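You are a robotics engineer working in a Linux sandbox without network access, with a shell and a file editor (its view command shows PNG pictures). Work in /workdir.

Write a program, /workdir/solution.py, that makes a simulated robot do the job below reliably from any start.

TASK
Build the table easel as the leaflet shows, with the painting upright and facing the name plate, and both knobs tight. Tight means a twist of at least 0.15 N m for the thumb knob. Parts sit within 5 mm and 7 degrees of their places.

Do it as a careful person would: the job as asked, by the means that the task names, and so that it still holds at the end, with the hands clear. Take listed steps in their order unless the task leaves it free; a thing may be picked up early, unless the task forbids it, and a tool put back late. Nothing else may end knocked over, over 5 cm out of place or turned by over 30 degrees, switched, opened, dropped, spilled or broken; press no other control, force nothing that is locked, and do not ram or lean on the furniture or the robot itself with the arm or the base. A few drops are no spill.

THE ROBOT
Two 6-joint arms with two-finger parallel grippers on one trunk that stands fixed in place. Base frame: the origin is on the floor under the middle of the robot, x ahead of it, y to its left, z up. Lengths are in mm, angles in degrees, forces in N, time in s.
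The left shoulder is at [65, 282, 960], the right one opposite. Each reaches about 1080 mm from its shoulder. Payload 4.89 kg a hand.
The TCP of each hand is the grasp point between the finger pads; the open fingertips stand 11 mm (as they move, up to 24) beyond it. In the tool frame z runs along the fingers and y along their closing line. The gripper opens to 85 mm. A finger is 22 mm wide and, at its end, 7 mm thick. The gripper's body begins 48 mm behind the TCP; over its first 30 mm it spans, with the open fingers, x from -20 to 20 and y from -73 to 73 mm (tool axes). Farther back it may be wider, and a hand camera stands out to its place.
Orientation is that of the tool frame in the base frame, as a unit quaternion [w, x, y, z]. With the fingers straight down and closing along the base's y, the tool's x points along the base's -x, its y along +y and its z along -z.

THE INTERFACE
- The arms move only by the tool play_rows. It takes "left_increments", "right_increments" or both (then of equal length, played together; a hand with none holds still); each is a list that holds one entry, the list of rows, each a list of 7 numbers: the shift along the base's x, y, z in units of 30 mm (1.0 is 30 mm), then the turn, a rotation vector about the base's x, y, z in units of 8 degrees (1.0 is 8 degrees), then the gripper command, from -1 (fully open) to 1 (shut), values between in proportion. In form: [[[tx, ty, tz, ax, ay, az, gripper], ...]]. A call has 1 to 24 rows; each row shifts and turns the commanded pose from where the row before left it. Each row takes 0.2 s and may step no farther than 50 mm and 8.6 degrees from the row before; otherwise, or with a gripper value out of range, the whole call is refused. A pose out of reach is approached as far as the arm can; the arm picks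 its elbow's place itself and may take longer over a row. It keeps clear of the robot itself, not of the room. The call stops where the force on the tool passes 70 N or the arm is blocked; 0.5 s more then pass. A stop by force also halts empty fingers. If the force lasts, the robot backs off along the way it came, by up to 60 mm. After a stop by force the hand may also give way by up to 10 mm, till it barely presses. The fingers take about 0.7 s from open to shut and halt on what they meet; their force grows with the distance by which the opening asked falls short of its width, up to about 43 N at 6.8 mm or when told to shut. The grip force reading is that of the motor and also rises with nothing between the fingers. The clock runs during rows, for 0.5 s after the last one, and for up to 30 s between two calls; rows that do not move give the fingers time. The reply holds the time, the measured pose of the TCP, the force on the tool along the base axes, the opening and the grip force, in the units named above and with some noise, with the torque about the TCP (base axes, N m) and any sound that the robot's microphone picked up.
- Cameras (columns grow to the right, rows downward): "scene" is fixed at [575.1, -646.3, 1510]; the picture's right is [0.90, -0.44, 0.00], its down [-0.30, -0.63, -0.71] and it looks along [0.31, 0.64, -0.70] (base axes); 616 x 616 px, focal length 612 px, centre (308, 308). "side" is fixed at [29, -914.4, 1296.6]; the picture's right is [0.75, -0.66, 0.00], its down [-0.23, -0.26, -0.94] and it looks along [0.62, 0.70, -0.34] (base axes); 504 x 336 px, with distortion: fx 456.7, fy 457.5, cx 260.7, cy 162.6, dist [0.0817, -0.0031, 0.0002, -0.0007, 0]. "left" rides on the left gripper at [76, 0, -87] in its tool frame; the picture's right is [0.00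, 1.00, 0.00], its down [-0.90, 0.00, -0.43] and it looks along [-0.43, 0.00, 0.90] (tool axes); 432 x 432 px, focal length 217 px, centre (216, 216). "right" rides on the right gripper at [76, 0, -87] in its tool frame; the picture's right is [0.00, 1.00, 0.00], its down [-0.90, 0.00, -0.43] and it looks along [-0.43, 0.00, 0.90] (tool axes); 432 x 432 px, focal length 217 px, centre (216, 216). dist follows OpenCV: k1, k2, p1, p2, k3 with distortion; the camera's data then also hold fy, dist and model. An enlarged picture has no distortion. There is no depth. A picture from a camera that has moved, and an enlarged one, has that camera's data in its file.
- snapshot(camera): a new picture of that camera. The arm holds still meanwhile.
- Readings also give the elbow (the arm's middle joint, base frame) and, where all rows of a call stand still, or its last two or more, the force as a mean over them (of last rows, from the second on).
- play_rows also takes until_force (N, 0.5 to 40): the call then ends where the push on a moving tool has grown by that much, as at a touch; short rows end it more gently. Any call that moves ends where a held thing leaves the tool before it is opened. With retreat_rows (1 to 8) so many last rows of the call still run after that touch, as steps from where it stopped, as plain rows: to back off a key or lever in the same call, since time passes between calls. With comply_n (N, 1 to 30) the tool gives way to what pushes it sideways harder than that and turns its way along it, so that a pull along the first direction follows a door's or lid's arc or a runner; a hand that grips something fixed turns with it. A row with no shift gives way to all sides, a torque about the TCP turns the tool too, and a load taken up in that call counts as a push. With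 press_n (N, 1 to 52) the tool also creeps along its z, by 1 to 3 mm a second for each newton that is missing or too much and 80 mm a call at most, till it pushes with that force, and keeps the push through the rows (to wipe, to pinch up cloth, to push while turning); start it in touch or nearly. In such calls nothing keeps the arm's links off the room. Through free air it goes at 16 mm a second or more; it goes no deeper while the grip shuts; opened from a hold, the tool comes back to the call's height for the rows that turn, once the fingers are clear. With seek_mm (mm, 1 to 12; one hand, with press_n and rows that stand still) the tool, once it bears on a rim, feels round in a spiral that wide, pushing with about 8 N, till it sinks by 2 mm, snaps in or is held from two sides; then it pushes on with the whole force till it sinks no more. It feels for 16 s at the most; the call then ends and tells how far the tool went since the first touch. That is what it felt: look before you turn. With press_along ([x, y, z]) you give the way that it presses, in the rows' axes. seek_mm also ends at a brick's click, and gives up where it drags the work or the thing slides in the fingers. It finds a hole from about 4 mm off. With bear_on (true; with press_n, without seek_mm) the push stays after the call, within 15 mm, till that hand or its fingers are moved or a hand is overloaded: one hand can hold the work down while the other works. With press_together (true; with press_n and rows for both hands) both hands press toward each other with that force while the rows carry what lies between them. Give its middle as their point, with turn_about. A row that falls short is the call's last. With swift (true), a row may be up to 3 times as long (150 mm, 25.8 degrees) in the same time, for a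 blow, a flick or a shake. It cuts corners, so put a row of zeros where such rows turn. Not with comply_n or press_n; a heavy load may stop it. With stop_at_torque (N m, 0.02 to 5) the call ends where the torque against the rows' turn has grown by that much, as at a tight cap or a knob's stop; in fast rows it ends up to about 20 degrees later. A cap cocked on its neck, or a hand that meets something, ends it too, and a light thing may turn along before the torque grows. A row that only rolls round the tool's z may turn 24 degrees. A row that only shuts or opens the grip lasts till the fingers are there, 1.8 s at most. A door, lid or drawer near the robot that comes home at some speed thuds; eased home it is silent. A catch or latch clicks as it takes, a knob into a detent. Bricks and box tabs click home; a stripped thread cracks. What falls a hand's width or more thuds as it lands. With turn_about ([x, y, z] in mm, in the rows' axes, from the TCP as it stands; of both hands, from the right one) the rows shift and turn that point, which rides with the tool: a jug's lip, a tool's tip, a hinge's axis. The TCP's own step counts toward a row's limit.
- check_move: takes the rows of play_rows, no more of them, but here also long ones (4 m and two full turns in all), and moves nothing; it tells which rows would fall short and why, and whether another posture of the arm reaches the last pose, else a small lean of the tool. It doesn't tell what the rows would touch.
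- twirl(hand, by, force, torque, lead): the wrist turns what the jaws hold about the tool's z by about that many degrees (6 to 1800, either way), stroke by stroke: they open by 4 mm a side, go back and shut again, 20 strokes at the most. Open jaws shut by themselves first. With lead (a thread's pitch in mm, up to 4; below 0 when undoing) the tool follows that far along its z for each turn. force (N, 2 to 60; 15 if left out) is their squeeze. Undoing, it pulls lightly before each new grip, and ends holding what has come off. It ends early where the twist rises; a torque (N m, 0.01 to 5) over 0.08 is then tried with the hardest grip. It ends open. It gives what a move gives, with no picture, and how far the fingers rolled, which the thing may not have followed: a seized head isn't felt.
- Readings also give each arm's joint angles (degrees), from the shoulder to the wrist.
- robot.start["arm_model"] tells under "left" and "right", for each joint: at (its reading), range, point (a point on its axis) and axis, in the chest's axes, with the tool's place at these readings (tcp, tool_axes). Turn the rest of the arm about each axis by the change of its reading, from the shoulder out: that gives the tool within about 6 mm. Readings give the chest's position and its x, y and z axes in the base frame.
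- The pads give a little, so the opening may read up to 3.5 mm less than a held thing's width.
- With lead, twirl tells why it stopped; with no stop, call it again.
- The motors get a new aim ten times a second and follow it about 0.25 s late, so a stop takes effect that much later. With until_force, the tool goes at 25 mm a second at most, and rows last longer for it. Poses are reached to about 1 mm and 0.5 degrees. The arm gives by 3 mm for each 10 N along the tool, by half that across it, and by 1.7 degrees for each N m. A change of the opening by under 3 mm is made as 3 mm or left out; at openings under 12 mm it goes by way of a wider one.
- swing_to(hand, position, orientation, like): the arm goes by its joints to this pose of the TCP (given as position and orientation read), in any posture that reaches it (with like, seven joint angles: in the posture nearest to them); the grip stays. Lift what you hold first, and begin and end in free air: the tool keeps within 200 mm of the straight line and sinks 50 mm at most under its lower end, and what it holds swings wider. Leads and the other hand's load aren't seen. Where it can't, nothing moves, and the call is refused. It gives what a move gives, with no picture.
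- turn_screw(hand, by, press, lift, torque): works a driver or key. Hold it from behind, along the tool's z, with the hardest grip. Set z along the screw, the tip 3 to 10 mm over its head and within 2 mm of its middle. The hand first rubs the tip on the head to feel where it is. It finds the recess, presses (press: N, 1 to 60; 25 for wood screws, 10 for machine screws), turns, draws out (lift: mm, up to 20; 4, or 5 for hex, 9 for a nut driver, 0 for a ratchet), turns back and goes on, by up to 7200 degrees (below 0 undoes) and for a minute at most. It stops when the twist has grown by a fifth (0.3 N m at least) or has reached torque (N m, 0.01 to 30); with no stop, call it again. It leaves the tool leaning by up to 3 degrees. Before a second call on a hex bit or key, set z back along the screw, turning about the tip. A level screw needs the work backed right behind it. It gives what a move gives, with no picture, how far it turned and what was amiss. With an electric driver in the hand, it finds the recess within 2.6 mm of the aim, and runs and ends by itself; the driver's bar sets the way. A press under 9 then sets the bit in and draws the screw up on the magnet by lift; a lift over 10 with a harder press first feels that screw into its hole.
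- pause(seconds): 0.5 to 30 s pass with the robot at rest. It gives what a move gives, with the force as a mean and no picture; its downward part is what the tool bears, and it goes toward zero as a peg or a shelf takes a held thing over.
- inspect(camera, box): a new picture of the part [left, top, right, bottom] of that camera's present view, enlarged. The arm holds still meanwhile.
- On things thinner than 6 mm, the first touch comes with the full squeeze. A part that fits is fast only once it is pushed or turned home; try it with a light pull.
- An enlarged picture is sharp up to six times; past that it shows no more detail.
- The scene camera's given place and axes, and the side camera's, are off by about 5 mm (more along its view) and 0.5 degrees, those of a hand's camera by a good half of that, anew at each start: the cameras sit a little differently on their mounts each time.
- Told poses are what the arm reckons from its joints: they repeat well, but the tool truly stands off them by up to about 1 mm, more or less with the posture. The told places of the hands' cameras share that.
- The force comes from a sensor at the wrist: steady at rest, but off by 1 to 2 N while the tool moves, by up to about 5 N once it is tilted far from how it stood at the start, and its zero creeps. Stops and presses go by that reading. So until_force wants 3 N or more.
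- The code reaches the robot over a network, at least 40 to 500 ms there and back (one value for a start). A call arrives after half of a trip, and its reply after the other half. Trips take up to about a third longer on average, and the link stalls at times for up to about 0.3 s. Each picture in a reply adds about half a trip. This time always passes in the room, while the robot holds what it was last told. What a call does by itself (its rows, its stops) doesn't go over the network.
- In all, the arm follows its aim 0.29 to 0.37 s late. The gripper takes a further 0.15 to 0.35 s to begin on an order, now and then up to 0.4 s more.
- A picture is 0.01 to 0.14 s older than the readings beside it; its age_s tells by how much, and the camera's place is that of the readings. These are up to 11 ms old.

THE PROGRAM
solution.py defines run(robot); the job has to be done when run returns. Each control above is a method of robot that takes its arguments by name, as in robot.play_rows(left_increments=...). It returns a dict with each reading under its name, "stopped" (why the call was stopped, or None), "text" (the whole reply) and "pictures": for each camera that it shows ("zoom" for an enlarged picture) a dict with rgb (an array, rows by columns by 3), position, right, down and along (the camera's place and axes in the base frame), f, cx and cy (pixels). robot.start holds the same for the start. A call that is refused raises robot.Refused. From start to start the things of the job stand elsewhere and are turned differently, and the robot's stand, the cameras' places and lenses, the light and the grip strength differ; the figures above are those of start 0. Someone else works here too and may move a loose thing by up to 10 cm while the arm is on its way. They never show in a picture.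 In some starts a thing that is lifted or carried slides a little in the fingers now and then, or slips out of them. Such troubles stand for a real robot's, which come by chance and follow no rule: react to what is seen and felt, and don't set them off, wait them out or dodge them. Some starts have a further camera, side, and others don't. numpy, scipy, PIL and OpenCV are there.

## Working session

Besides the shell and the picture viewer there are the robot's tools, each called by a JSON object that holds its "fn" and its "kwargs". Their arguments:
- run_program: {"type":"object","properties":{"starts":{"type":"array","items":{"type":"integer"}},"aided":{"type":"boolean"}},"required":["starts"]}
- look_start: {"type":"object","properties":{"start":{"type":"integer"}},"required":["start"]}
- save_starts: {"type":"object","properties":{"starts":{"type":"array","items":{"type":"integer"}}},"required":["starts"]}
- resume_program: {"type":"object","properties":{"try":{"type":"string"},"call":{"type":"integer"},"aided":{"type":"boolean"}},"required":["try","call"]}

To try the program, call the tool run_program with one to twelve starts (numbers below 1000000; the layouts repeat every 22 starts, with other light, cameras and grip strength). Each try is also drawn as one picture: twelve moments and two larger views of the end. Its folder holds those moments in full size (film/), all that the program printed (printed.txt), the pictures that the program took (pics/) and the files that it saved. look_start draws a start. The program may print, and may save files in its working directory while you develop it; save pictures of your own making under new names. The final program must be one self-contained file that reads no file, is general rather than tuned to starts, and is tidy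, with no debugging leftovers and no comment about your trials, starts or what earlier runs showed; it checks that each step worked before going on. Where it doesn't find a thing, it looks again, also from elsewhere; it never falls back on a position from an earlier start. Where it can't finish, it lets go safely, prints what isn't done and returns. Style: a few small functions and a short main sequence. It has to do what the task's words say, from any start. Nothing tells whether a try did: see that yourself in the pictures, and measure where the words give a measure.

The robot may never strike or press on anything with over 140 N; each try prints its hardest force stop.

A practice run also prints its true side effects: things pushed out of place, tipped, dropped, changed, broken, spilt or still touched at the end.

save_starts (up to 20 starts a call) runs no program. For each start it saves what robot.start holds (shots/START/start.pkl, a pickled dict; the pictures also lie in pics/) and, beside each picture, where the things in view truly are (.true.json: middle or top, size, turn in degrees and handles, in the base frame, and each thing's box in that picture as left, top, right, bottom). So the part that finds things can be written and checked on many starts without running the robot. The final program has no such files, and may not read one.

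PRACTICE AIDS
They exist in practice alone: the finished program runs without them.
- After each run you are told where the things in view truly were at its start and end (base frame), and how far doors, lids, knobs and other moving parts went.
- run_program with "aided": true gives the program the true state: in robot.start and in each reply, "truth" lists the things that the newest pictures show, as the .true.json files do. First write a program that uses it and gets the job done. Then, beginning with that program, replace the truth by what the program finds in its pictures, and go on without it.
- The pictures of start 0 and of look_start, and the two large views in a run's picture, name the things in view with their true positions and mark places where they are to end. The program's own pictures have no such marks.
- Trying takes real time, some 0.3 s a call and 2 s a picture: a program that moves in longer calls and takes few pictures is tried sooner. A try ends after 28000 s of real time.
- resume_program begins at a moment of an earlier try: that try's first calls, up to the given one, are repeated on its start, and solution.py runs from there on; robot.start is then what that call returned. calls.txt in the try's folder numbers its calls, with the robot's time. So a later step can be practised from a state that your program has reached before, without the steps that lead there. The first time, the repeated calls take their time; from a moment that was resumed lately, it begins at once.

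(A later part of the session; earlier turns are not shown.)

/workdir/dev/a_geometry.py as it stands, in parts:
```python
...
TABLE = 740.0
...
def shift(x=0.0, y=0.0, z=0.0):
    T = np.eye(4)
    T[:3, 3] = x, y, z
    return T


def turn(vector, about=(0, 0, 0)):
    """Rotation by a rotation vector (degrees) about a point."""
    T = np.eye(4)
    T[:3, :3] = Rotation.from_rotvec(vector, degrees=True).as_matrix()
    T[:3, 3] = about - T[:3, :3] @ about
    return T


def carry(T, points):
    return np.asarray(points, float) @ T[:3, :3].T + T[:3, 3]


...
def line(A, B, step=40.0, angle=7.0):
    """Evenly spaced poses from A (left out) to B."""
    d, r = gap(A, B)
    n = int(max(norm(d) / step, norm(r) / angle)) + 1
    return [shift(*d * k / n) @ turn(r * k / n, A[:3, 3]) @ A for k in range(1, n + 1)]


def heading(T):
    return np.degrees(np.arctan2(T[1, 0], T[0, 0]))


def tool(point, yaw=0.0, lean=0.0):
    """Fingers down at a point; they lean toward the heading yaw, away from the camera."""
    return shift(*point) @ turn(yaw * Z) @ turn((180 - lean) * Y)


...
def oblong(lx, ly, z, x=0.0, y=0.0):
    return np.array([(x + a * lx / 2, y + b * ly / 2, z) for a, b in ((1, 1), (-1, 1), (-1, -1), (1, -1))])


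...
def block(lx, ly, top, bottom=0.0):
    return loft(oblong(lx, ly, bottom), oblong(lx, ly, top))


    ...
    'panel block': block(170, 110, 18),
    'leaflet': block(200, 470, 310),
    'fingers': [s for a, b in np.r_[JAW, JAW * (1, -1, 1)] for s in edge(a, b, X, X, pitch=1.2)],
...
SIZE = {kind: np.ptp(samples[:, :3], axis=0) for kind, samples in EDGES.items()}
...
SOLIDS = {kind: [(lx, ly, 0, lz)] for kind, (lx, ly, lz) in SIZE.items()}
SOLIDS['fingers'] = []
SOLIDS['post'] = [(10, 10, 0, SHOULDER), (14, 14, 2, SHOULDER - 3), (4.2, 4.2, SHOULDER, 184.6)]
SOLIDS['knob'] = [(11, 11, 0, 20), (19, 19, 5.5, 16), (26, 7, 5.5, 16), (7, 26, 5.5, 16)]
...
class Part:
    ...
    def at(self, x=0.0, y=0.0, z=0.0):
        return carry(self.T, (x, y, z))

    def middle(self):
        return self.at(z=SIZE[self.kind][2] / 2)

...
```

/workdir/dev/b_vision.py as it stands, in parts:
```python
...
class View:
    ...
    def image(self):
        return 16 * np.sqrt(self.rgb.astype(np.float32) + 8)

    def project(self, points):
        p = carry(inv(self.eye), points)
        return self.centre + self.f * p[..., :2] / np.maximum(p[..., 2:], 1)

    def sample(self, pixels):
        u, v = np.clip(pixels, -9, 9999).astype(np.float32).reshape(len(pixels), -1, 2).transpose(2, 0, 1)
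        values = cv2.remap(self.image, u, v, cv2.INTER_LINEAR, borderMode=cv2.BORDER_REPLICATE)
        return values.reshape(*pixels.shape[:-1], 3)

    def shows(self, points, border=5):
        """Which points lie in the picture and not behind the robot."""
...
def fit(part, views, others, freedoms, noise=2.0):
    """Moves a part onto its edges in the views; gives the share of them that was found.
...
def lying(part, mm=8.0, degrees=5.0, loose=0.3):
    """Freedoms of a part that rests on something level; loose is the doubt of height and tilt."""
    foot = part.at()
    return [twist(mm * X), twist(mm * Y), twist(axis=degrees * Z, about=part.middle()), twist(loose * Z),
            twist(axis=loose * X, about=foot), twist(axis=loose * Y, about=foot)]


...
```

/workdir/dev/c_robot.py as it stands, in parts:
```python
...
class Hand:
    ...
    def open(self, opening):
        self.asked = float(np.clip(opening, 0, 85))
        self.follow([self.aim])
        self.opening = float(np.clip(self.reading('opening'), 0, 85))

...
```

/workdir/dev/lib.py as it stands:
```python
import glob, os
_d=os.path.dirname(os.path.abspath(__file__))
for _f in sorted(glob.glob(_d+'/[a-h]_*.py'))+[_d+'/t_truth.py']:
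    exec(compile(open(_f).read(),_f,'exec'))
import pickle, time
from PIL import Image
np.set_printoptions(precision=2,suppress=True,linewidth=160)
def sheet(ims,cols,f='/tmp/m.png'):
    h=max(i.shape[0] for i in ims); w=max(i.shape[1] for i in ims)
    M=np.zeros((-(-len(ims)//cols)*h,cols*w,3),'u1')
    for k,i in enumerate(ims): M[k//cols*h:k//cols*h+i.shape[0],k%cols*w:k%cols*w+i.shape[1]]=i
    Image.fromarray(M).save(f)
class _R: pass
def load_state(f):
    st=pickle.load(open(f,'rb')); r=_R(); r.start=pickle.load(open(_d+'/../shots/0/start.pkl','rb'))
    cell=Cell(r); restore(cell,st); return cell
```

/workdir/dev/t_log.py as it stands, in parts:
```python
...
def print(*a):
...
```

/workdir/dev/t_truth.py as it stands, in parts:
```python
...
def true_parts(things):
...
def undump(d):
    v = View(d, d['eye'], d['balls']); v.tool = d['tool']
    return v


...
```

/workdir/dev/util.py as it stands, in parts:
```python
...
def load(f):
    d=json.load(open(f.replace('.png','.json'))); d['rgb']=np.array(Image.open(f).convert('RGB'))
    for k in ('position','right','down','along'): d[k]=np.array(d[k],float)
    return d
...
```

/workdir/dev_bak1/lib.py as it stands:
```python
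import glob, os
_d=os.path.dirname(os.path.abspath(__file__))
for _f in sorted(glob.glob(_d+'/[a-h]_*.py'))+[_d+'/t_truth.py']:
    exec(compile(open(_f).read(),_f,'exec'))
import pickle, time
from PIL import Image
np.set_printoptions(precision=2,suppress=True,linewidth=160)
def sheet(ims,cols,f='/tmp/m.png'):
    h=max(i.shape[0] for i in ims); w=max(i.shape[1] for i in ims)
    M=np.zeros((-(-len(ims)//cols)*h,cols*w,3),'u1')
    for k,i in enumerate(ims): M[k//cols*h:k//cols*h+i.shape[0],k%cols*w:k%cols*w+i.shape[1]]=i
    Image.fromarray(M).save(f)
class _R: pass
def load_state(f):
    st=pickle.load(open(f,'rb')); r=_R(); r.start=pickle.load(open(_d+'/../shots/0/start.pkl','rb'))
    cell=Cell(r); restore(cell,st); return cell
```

View /tmp/m.png

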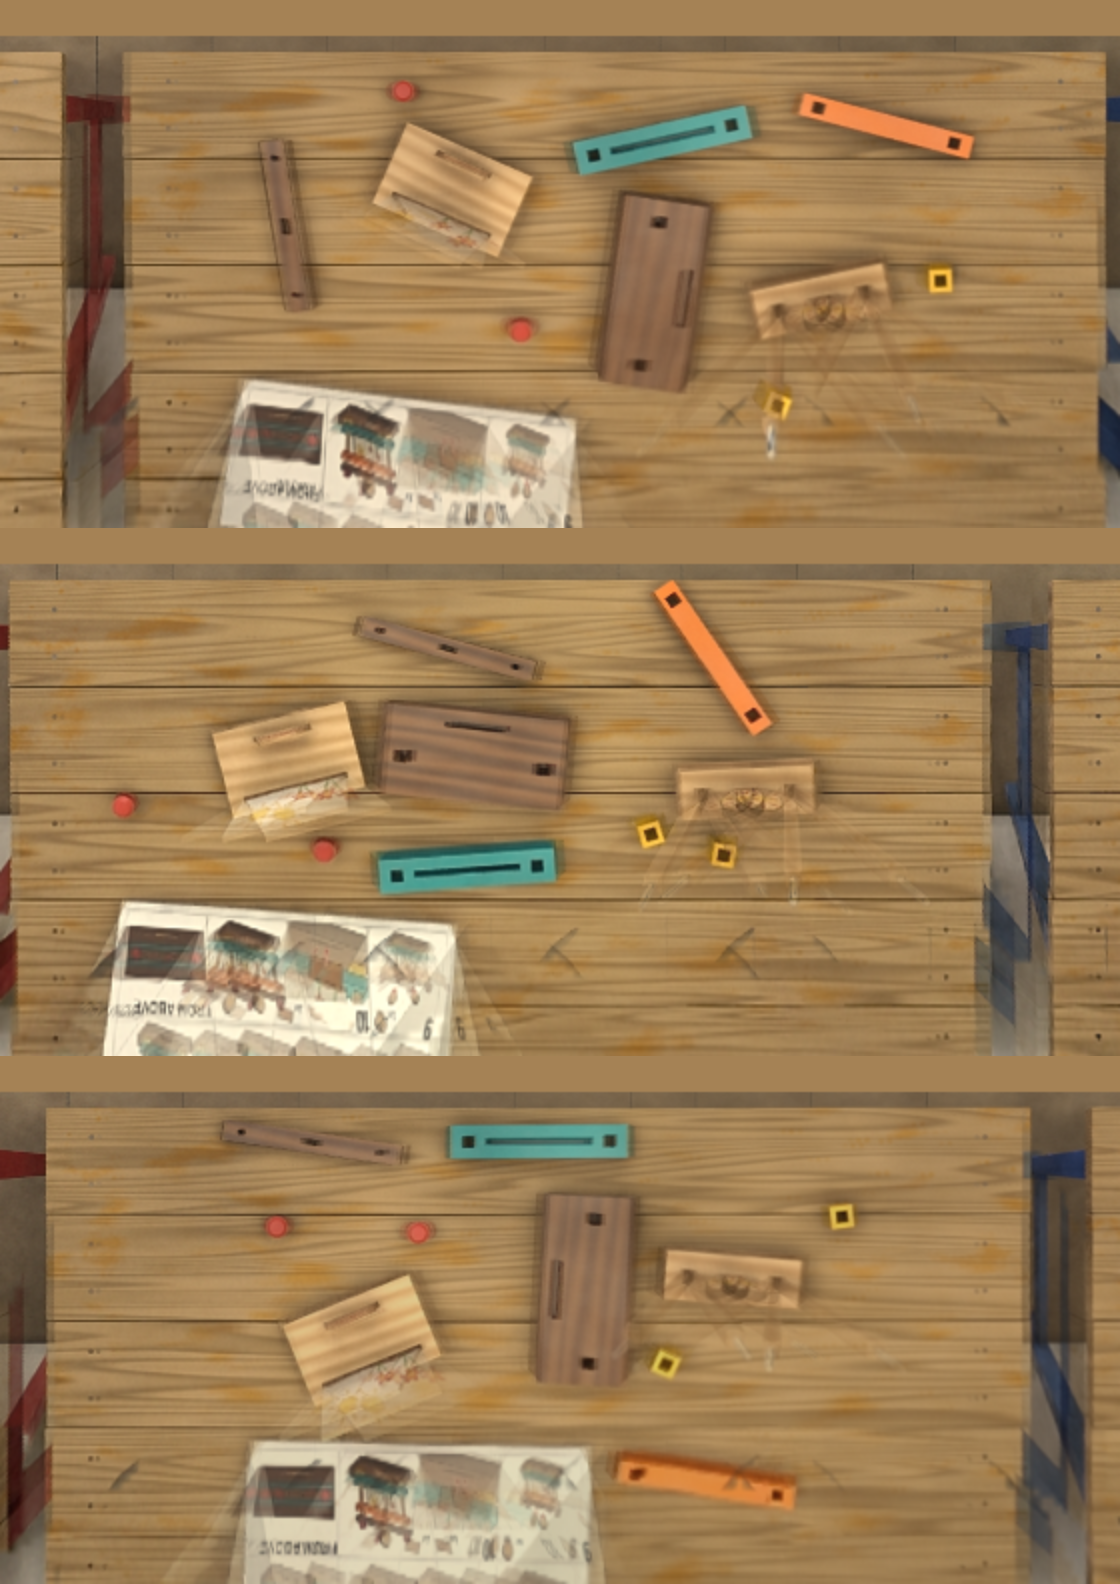

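```bash
cd /workdir/dev && cat > e_find.py <<'EOF'


# ---------------------------------------------------------------- finding the parts

PITCH = 2.5
GRID = np.stack(np.meshgrid(np.arange(530, 1180, PITCH), np.arange(-700, 700, PITCH), indexing='ij'), -1)
# Colours against the table's wood, as logarithms: red over green, blue over green, green.
COLOURS = {'base': (0.06, 0.12, -0.31), 'ledge': (-0.81, 0.34, 0.22), 'bar': (0.24, -0.14, 0.1),
           'rail': (0.02, 0.17, -0.19), 'collar': (-0.05, -0.39, 0.37), 'knob': (0.6, 0.17, -0.39),
           'post block': (0.05, -0.03, 0.0), 'panel block': (0.01, 0.03, 0.0)}
# Where parts stand in their blocks.
RACKS = {'post block': {'post 1': (55, 0, 6), 'post 2': (-55, 0, 6), 'crest': (0, 0, 17)},
         'panel block': {'painting': (0, 35, 6), 'plate': (0, -35, 8)}}


class Overhead:
    """The table as seen from straight above, put together from several views."""

    def __init__(self, views):
        self.views, self.weights, self.tints = views, [], []
        coarse = np.dstack([GRID[::4, ::4], np.full(GRID[::4, ::4].shape[:2], TABLE + 15)])
        for view in views:
            shown = view.shows(coarse.reshape(-1, 3)).reshape(coarse.shape[:2]).astype(np.uint8)
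            weight = cv2.erode(shown, None) * (400 / norm(coarse - view.eye[:3, 3], axis=2)) ** 4
            self.weights.append(cv2.resize(weight.astype(np.float32), GRID.shape[1::-1])[..., None])
            wood = (shown > 0) & (abs(coarse[..., :2] - (800, 0.7 * view.eye[1, 3])) < (160, 250)).all(2)
            self.tints.append(np.median(view.sample(view.project(coarse[wood])), axis=0))

    def photo(self, height):
        """The colours, in the terms of COLOURS, of what lies at this height."""
        points = np.dstack([GRID, np.full(GRID.shape[:2], TABLE + height)])
        logs = sum(2 * np.log(view.sample(view.project(points)) / tint) * weight
                   for view, weight, tint in zip(self.views, self.weights, self.tints)) / (sum(self.weights) + 1e-4)
        return logs @ np.float32([[1, 0, 0], [-1, -1, 1], [0, 1, 0]])


def mean_at(image, offsets):
    """For each cell of the grid, the image's mean at these offsets (mm) from it."""
    steps, (rows, columns) = np.rint(offsets[:, :2] / PITCH).astype(int) + 100, image.shape
    padded = np.pad(image, 100)
    return sum(padded[i:i + rows, j:j + columns] for i, j in steps) / len(steps)


def peaks(score, yaws, count):
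    """Poses on the table with the highest scores, well apart; score maps a turn to a grid of them."""
    scores = np.array([score(turn(yaw * Z)) for yaw in yaws])
    best = scores.max(0)
    for _ in range(count):
        i, j = np.unravel_index(best.argmax(), best.shape)
        yield best[i, j], shift(*GRID[i, j], TABLE) @ turn(yaws[scores[:, i, j].argmax()] * Z)
        best[norm(GRID - GRID[i, j], axis=2) < 15] = 0


def candidates(overhead, kind):
    """Poses at which the outline and the colour of a part's top match the overhead photo."""
    lx, ly, lz = SIZE[kind]
    photo, colour = overhead.photo(lz), np.float32(COLOURS[kind])
    spread = np.float32((0.08, 0.08, 0.25)) + 0.3 * abs(colour)
    likeness = np.exp(-0.5 * (((photo - colour) / spread) ** 2).sum(2))
    slopes = np.gradient(cv2.GaussianBlur(photo * np.float32((1.5, 1.5, 1)), None, 0.8), axis=(0, 1))
    corners = oblong(lx, ly, 0) * (0.9 if kind == 'knob' else 1)
    along = np.linspace(-0.6, 0.6, 3) if lx < 50 else np.linspace(-0.85, 0.85, 10)
    sides = [(a + b) / 2 + np.outer(along, b - a) / 2 for a, b in zip(corners, np.roll(corners, -1, 0))]
    inside = np.vstack(sides) * (0.5 if kind == 'knob' else (1 - 7 / lx, 1 - 7 / ly, 0))

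    def score(R):
        contrast = [np.tanh(norm(slopes[0] * R[0, k] + slopes[1] * R[1, k], axis=2) / 0.06) for k in (1, 0)]
        means = [mean_at(contrast[k % 2].astype(np.float32), carry(R, side)) for k, side in enumerate(sides)]
        return np.prod(means, axis=0) ** 0.25 * mean_at(likeness, carry(R, inside))

    return peaks(score, {'knob': (0, 45), 'collar': range(0, 90, 10)}.get(kind, range(0, 180, 3)), 6)


def find_leaflet(overhead):
    """The standing leaflet, known by the white of its foot."""
    photo = overhead.photo(0)
    white = ((photo[..., 1] > 0.15) & (photo[..., 2] > 0.15)).astype(np.float32)
    foot = np.array([(-90, y, 0) for y in np.linspace(-200, 200, 21)])
    before = np.r_[foot - 16 * X, [(-85, y, 0) for y in (-240, -225, 225, 240)]]
    score, T = next(peaks(lambda R: mean_at(white, carry(R, foot + 96 * X)) - mean_at(white, carry(R, before + 96 * X)),
                          range(-30, 31, 3), 1))
    return Part('leaflet', T @ shift(x=96)) if score > 0.4 else None
EOF
python - <<'EOF'
s=open('a_geometry.py').read()
s=s.replace("block(200, 470, 310)","block(196, 426, 268)").replace("SOLIDS['fingers'] = []","SOLIDS['fingers'] = []\nSOLIDS['leaflet'] = [(196, 426, 0, 90), (132, 426, 90, 180), (68, 426, 180, 268)]")
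open('a_geometry.py','w').write(s)
EOF
cat > o_s.py <<'EOF'
from lib import *
import glob,sys
S=(44,23,46,25,48,30,34,35,14,16,18,19); C={}; ims=[]
for s in S:
    D=pickle.load(open(f'../runs/015_start{s}/data.pkl','rb'))
    t=time.time(); V=[undump(d) for d in D['survey']]; O=Overhead(V); P=true_parts(D['truth']); out=[]
    for k in COLOURS:
        c=list(candidates(O,k)); tr=[p for p in P.values() if p.kind==k]
        row=[]
        for sc,T in c[:4]:
            ok=min(norm(T[:2,3]-p.T[:2,3]) for p in tr)<6
            p=Part(k,T); q=fit(p,V,[],lying(p,5,4,1))
            row.append('%s%d/%d'%('*'*int(ok),sc*100,q*100))
        out.append(k[:3]+' '+' '.join(row))
    L=find_leaflet(O)
    print(s,'%.0fs'%(time.time()-t),' | '.join(out), L and (L.at()[:2],round(heading(L.T))))
EOF
python o_s.py
```

```text
44 12s bas *77/93 55/54 49/48 41/70 | led *94/93 45/78 43/79 42/74 | bar *86/91 41/76 41/70 40/69 | rai *76/90 51/71 47/65 41/62 | col *58/92 *49/79 24/45 23/44 | kno 94/82 *89/93 *40/82 24/37 | pos 56/76 49/52 49/59 47/54 | pan 53/67 52/64 50/69 *49/76 (array([1127.97, -210.03]), -6)
23 8s bas *70/69 50/51 48/56 42/54 | led *89/95 47/80 40/74 39/79 | bar *85/95 45/82 40/74 37/75 | rai *82/80 46/52 43/32 43/46 | col *66/86 *47/82 25/53 21/47 | kno *90/82 *89/89 28/42 23/52 | pos 54/64 47/74 46/69 45/51 | pan 49/61 47/56 45/51 *44/63 (array([1078.37, -139.98]), 3)
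46 9s bas *70/74 49/53 45/55 41/41 | led *85/98 42/82 39/71 39/82 | bar *89/90 51/72 41/66 34/69 | rai *82/80 50/45 49/53 46/44 | col *90/86 *86/84 27/50 27/44 | kno *98/79 90/83 31/48 24/81 | pos *55/84 47/55 46/63 44/61 | pan 50/70 46/66 *45/85 44/45 (array([1140.87, -190.02]), -3)
25 9s bas *70/77 48/54 40/59 37/60 | led *90/97 46/85 43/84 40/82 | bar *77/96 52/77 43/78 38/85 | rai *78/78 65/44 65/53 61/37 | col *92/83 *76/94 33/46 32/53 | kno *80/83 73/77 24/44 16/34 | pos 51/57 51/83 48/77 47/67 | pan 59/58 51/61 *51/78 47/57 (array([1183.5, -127.5]), 0)
48 9s bas *70/88 57/63 43/58 41/63 | led *87/91 40/80 40/75 40/77 | bar *53/94 31/72 30/72 28/64 | rai *84/82 52/42 46/45 44/49 | col *83/83 *79/82 37/51 36/51 | kno *98/77 89/82 33/61 31/82 | pos 49/77 48/62 48/39 47/51 | pan 50/55 46/44 44/66 44/53 (array([1137.97, -209.97]), 6)
30 8s bas *75/78 52/44 51/64 42/58 | led *92/98 42/83 41/83 35/38 | bar *90/97 44/81 41/79 39/70 | rai *85/80 52/57 44/55 43/59 | col *85/89 *80/90 33/54 25/59 | kno *98/80 *93/89 29/48 28/41 | pos *54/71 53/55 48/50 46/66 | pan 51/63 48/59 48/53 45/49 (array([1097.73, -327.65]), 15)
34 8s bas *72/79 50/48 43/59 40/60 | led *90/99 51/79 48/83 43/86 | bar *88/98 60/82 52/76 46/87 | rai *85/89 56/44 52/45 52/41 | col *86/92 *86/88 34/46 34/47 | kno *97/91 *82/89 23/44 22/49 | pos *54/83 48/62 47/43 47/39 | pan 51/73 48/62 *47/73 47/52 (array([1143.37,  -75.02]), -3)
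35 9s bas *74/78 48/63 42/62 39/58 | led *86/86 41/71 40/73 38/67 | bar *77/89 52/70 42/75 37/77 | rai *78/78 69/49 61/41 55/38 | col *73/83 *59/42 34/51 31/47 | kno 88/78 *86/91 21/50 18/42 | pos *52/73 46/61 46/39 46/46 | pan 50/41 *46/78 46/47 45/64 (array([1140.87, -212.48]), 3)
14 9s bas *75/80 49/46 45/58 41/63 | led *88/94 42/83 37/51 37/52 | bar *54/81 26/72 25/69 24/65 | rai *81/80 65/36 64/39 62/55 | col *93/80 *64/96 28/44 26/52 | kno 87/77 86/83 31/83 26/77 | pos 56/77 46/59 46/63 44/38 | pan 50/66 45/48 45/51 44/43 (array([1140.87, -185.02]), -3)
16 9s bas *74/75 50/59 43/58 43/56 | led *93/97 45/90 43/84 42/56 | bar *66/86 43/65 42/64 31/58 | rai *81/84 60/52 56/50 55/39 | col *63/92 *61/77 28/56 23/48 | kno *95/82 *92/76 39/45 32/48 | pos *58/83 53/64 52/57 52/51 | pan 50/51 48/46 48/49 48/47 (array([1110.87, -360.02]), -3)
18 9s bas *64/66 47/47 42/52 39/56 | led *95/95 45/82 43/80 36/37 | bar *53/91 32/78 30/73 29/55 | rai *83/82 49/59 46/43 45/62 | col *93/90 *82/79 33/50 32/44 | kno *92/84 *90/90 34/69 28/57 | pos 53/47 *53/69 46/46 45/51 | pan 50/58 48/62 45/60 44/45 (array([1118.37, -190.02]), -3)
19 8s bas *73/75 48/46 48/66 44/64 | led *88/98 47/81 42/77 39/82 | bar *92/91 47/67 45/69 34/30 | rai *84/73 45/49 44/50 41/42 | col *97/91 *93/89 37/41 33/45 | kno *93/83 *91/74 38/35 25/43 | pos *55/84 49/57 48/65 47/61 | pan 50/67 46/54 44/66 44/50 (array([1130.87, -265.02]), -3)
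```

```bash
cd /workdir/dev && python - <<'EOF'
s=open('e_find.py').read()
a=s.index("def candidates"); b=s.index("def find_leaflet")
s=s[:a]+'''def candidates(overhead, kind):
    """Poses at which a part's colour fills the outline of its top and ends there."""
    lx, ly, lz = SIZE[kind]
    photo, colour = overhead.photo(lz), np.float32(COLOURS[kind])
    spread = np.float32((0.08, 0.08, 0.25)) + 0.3 * abs(colour) * (1, 1, 0)
    likeness = cv2.GaussianBlur(np.exp(-0.5 * (((photo - colour) / spread) ** 2).sum(2)), None, 0.7)
    along = np.linspace(0.2, 0.8, 3)[:, None] if lx < 50 else np.linspace(0.06, 0.94, 12)[:, None]
    inner, outer = ([a + along * (b - a) for a, b in zip(ring, np.roll(ring, -1, 0))]
                    for ring in (oblong(lx + d, ly + d, 0) for d in (-10 if kind == 'knob' else -7, 7)))

    def score(R):
        steps = [mean_at(likeness, carry(R, a)) - mean_at(likeness, carry(R, b)) for a, b in zip(inner, outer)]
        return np.prod(np.maximum(steps, 0.03), axis=0) ** 0.25

    return peaks(score, {'knob': (0,), 'collar': range(0, 90, 10)}.get(kind, range(0, 180, 3)), 6)


'''+s[b:]
s=s.replace("'post block': (0.05, -0.03, 0.0), 'panel block': (0.01, 0.03, 0.0)","'post block': (0.04, -0.02, 0.25), 'panel block': (0.02, 0.0, 0.3)")
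open('e_find.py','w').write(s)
EOF
python o_s.py
```

```text
44 11s bas *42/93 27/53 17/52 16/41 | led *82/93 29/72 28/74 20/60 | bar *65/91 26/71 26/70 19/64 | rai *36/90 28/64 27/67 25/60 | col *39/93 *29/79 13/49 12/50 | kno *82/82 *71/91 18/39 14/36 | pos *40/76 29/53 25/60 19/45 | pan *36/76 22/63 20/65 18/48 (array([1127.97, -210.03]), -6)
23 7s bas *25/81 20/64 19/46 15/43 | led *76/95 26/74 26/73 20/43 | bar *63/95 27/75 26/74 20/57 | rai *51/80 20/51 18/45 17/53 | col *48/81 *32/82 10/52 10/39 | kno *75/89 *75/81 15/35 14/75 | pos *38/74 31/69 22/56 19/57 | pan *27/70 23/67 22/60 22/59 (array([1078.37, -139.98]), 3)
46 9s bas *38/74 17/55 16/61 15/54 | led *75/98 26/76 26/78 21/42 | bar *57/90 26/74 25/65 19/68 | rai *47/80 20/51 19/53 18/45 | col *70/86 *69/83 14/57 14/46 | kno *78/79 *72/83 14/36 10/43 | pos *32/84 26/60 22/55 17/33 | pan *24/85 23/56 19/70 19/59 (array([1140.87, -190.02]), -3)
25 8s bas *36/77 15/62 15/55 14/38 | led *76/97 28/82 27/82 19/55 | bar *55/96 26/76 25/78 23/69 | rai *51/78 23/41 23/50 23/54 | col *73/83 *61/94 14/60 13/51 | kno *55/77 *54/86 10/54 10/44 | pos 36/70 29/52 *27/84 18/66 | pan 25/66 24/63 23/61 23/56 (array([1183.5, -127.5]), 0)
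48 8s bas *39/88 21/62 18/64 18/64 | led *74/91 26/75 26/72 18/57 | bar *31/94 21/72 19/71 18/34 | rai *44/82 23/43 19/63 19/54 | col *60/83 *56/83 15/48 14/47 | kno *80/76 *71/81 13/47 13/41 | pos *21/80 18/56 17/39 17/53 | pan 22/60 20/53 17/30 *17/75 (array([1137.97, -209.97]), 6)
30 7s bas *34/78 21/64 19/53 13/58 | led *80/98 28/78 28/76 20/38 | bar *69/97 28/70 26/73 21/66 | rai *51/80 23/55 23/32 22/59 | col *65/89 *61/90 14/36 14/53 | kno *85/79 *77/89 13/41 12/50 | pos 34/68 *28/72 26/61 21/42 | pan *26/71 22/64 21/58 20/51 (array([1097.73, -327.65]), 15)
34 8s bas *36/79 20/61 14/54 13/56 | led *77/99 29/81 29/79 21/74 | bar *66/98 27/82 26/76 24/70 | rai *52/89 21/46 20/58 19/42 | col *65/89 *58/93 15/57 13/56 | kno *67/88 *63/91 11/51 10/44 | pos *34/83 31/66 31/59 21/39 | pan *33/73 25/71 20/53 20/67 (array([1143.37,  -75.02]), -3)
35 9s bas *30/78 17/52 17/52 14/39 | led *72/86 27/69 26/67 17/41 | bar *57/89 25/69 24/70 22/45 | rai *44/78 24/42 23/33 22/51 | col *51/83 *38/85 12/45 12/52 | kno *72/92 *71/77 11/38 11/46 | pos *33/70 18/65 17/33 17/23 | pan *19/79 18/54 17/68 17/59 (array([1140.87, -212.48]), 3)
14 9s bas *37/80 19/70 14/61 13/55 | led *72/94 27/80 26/79 21/52 | bar *36/81 18/66 17/68 15/46 | rai *45/79 24/47 23/34 22/58 | col *74/74 *48/96 13/40 13/45 | kno *69/77 *68/83 11/45 10/50 | pos 27/66 *25/77 20/59 16/57 | pan *22/78 20/55 18/71 17/63 (array([1140.87, -185.02]), -3)
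16 7s bas *31/75 15/61 15/60 13/50 | led *78/97 27/83 27/84 23/59 | bar *45/86 26/66 21/64 19/48 | rai *53/84 23/43 21/57 20/51 | col *43/90 *37/77 11/56 10/55 | kno *82/82 *76/76 11/43 10/49 | pos *36/83 34/60 28/55 21/45 | pan *30/78 24/53 22/70 20/50 (array([1110.87, -360.02]), -3)
18 8s bas *21/64 15/54 15/50 12/59 | led *79/95 29/78 29/72 21/61 | bar *26/91 14/46 11/79 11/75 | rai *42/82 26/55 18/56 18/42 | col *72/89 *54/79 15/59 15/59 | kno *75/84 *74/86 15/46 10/50 | pos *40/70 26/63 20/55 19/34 | pan 27/46 25/58 *20/77 19/62 (array([1118.37, -190.02]), -3)
19 8s bas *32/76 19/49 17/47 13/38 | led *74/98 28/77 28/75 20/69 | bar *71/91 29/69 27/67 23/59 | rai *48/73 18/53 18/33 17/48 | col *77/89 *74/89 16/43 14/43 | kno *82/86 *77/73 10/47 10/51 | pos *37/84 31/64 25/67 20/45 | pan *26/78 23/51 22/67 18/56 (array([1130.87, -265.02]), -3)
```

```bash
cd /workdir/dev && cat > o_s.py <<'EOF'
from lib import *
G,cams,mounts=pickle.load(open('/tmp/fing.pkl','rb'))
ims=[]
for run,s in (('014_start1',1),('014_start2',2)):
    F=pickle.load(open(f'../runs/{run}/fits.pkl','rb')); st=pickle.load(open(f'../runs/{run}/state_site.pkl','rb'))
    old=[h['lens'] for h in st['hands']]
    for f in F:
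        if f['kind'] not in('plate','crest') or f['caller']!='check_hold': continue
        V=[undump(v) for v in f['views']]; L=inv(V[0].tool)@V[0].eye; k=int(norm(L-old[1])<norm(L-old[0]))
        v=V[0]; v.eye=v.tool@shift(z=.2)@cams[2*s+k]; t=f['truth']
        p=Part(f['kind'],f['after'].copy()); p.T[:3,3]=*t['centre'][:2],t['foot_top_z'][0]
        q=fit(p,V,[],lying(p,1.5,1,1)); print(f['kind'],q,p.middle()-t['centre'],t['size'])
        yy=np.sign(carry(inv(p.T),v.eye[:3,3])[1])*SIZE[p.kind][1]/2
        xs,zs=np.arange(-40,40,.1),np.arange(65,-5,-.1)
        P=np.stack(np.broadcast_arrays(xs[None],yy,zs[:,None]),-1)
        im=(v.sample(v.project(carry(p.T,P)))/16)**2-8; im=np.clip(im,0,255).astype('u1')
        if p.kind=='plate':
            r=im[...,0].astype(float)/im[...,1]
            row=r[(zs>27)&(zs<29)].mean(0); col=r[:,(xs>-30)&(xs<-28.5)].mean(1)
            for a,c in ((xs,row),(zs,col)):
                th=(np.percentile(c,20)+c.max())/2; m=c>th; print('  ',a[1:][m[1:]!=m[:-1]])
        im=im.copy()
        for x in range(0,800,50): cv2.line(im,(x,0),(x,699),(0,255,255),1)
        for x in range(0,700,50): cv2.line(im,(0,x),(799,x),(0,255,255),1)
        ims.append(im)
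sheet(ims,2)
EOF
python o_s.py
```

```text
crest 0.8054980448815882 [ 0.27 -0.51  0.87] [50.0, 13.0, 61.0]
plate 0.9396995894455947 [-0.1  -1.29 -0.05] [70.0, 6.0, 34.0]
   [31.2 31.9]
   [31.  30.2 13.6 12.6]
crest 0.7029256288326899 [-0.57  1.14 -0.3 ] [50.0, 13.0, 61.0]
plate 0.6758788333774767 [0.18 0.01 0.86] [70.0, 6.0, 34.0]
   [-31.7 -31. ]
   [31.2 30.5]/workdir/dev/o_s.py:18: RuntimeWarning: divide by zero encountered in divide
  r=im[...,0].astype(float)/im[...,1]
```

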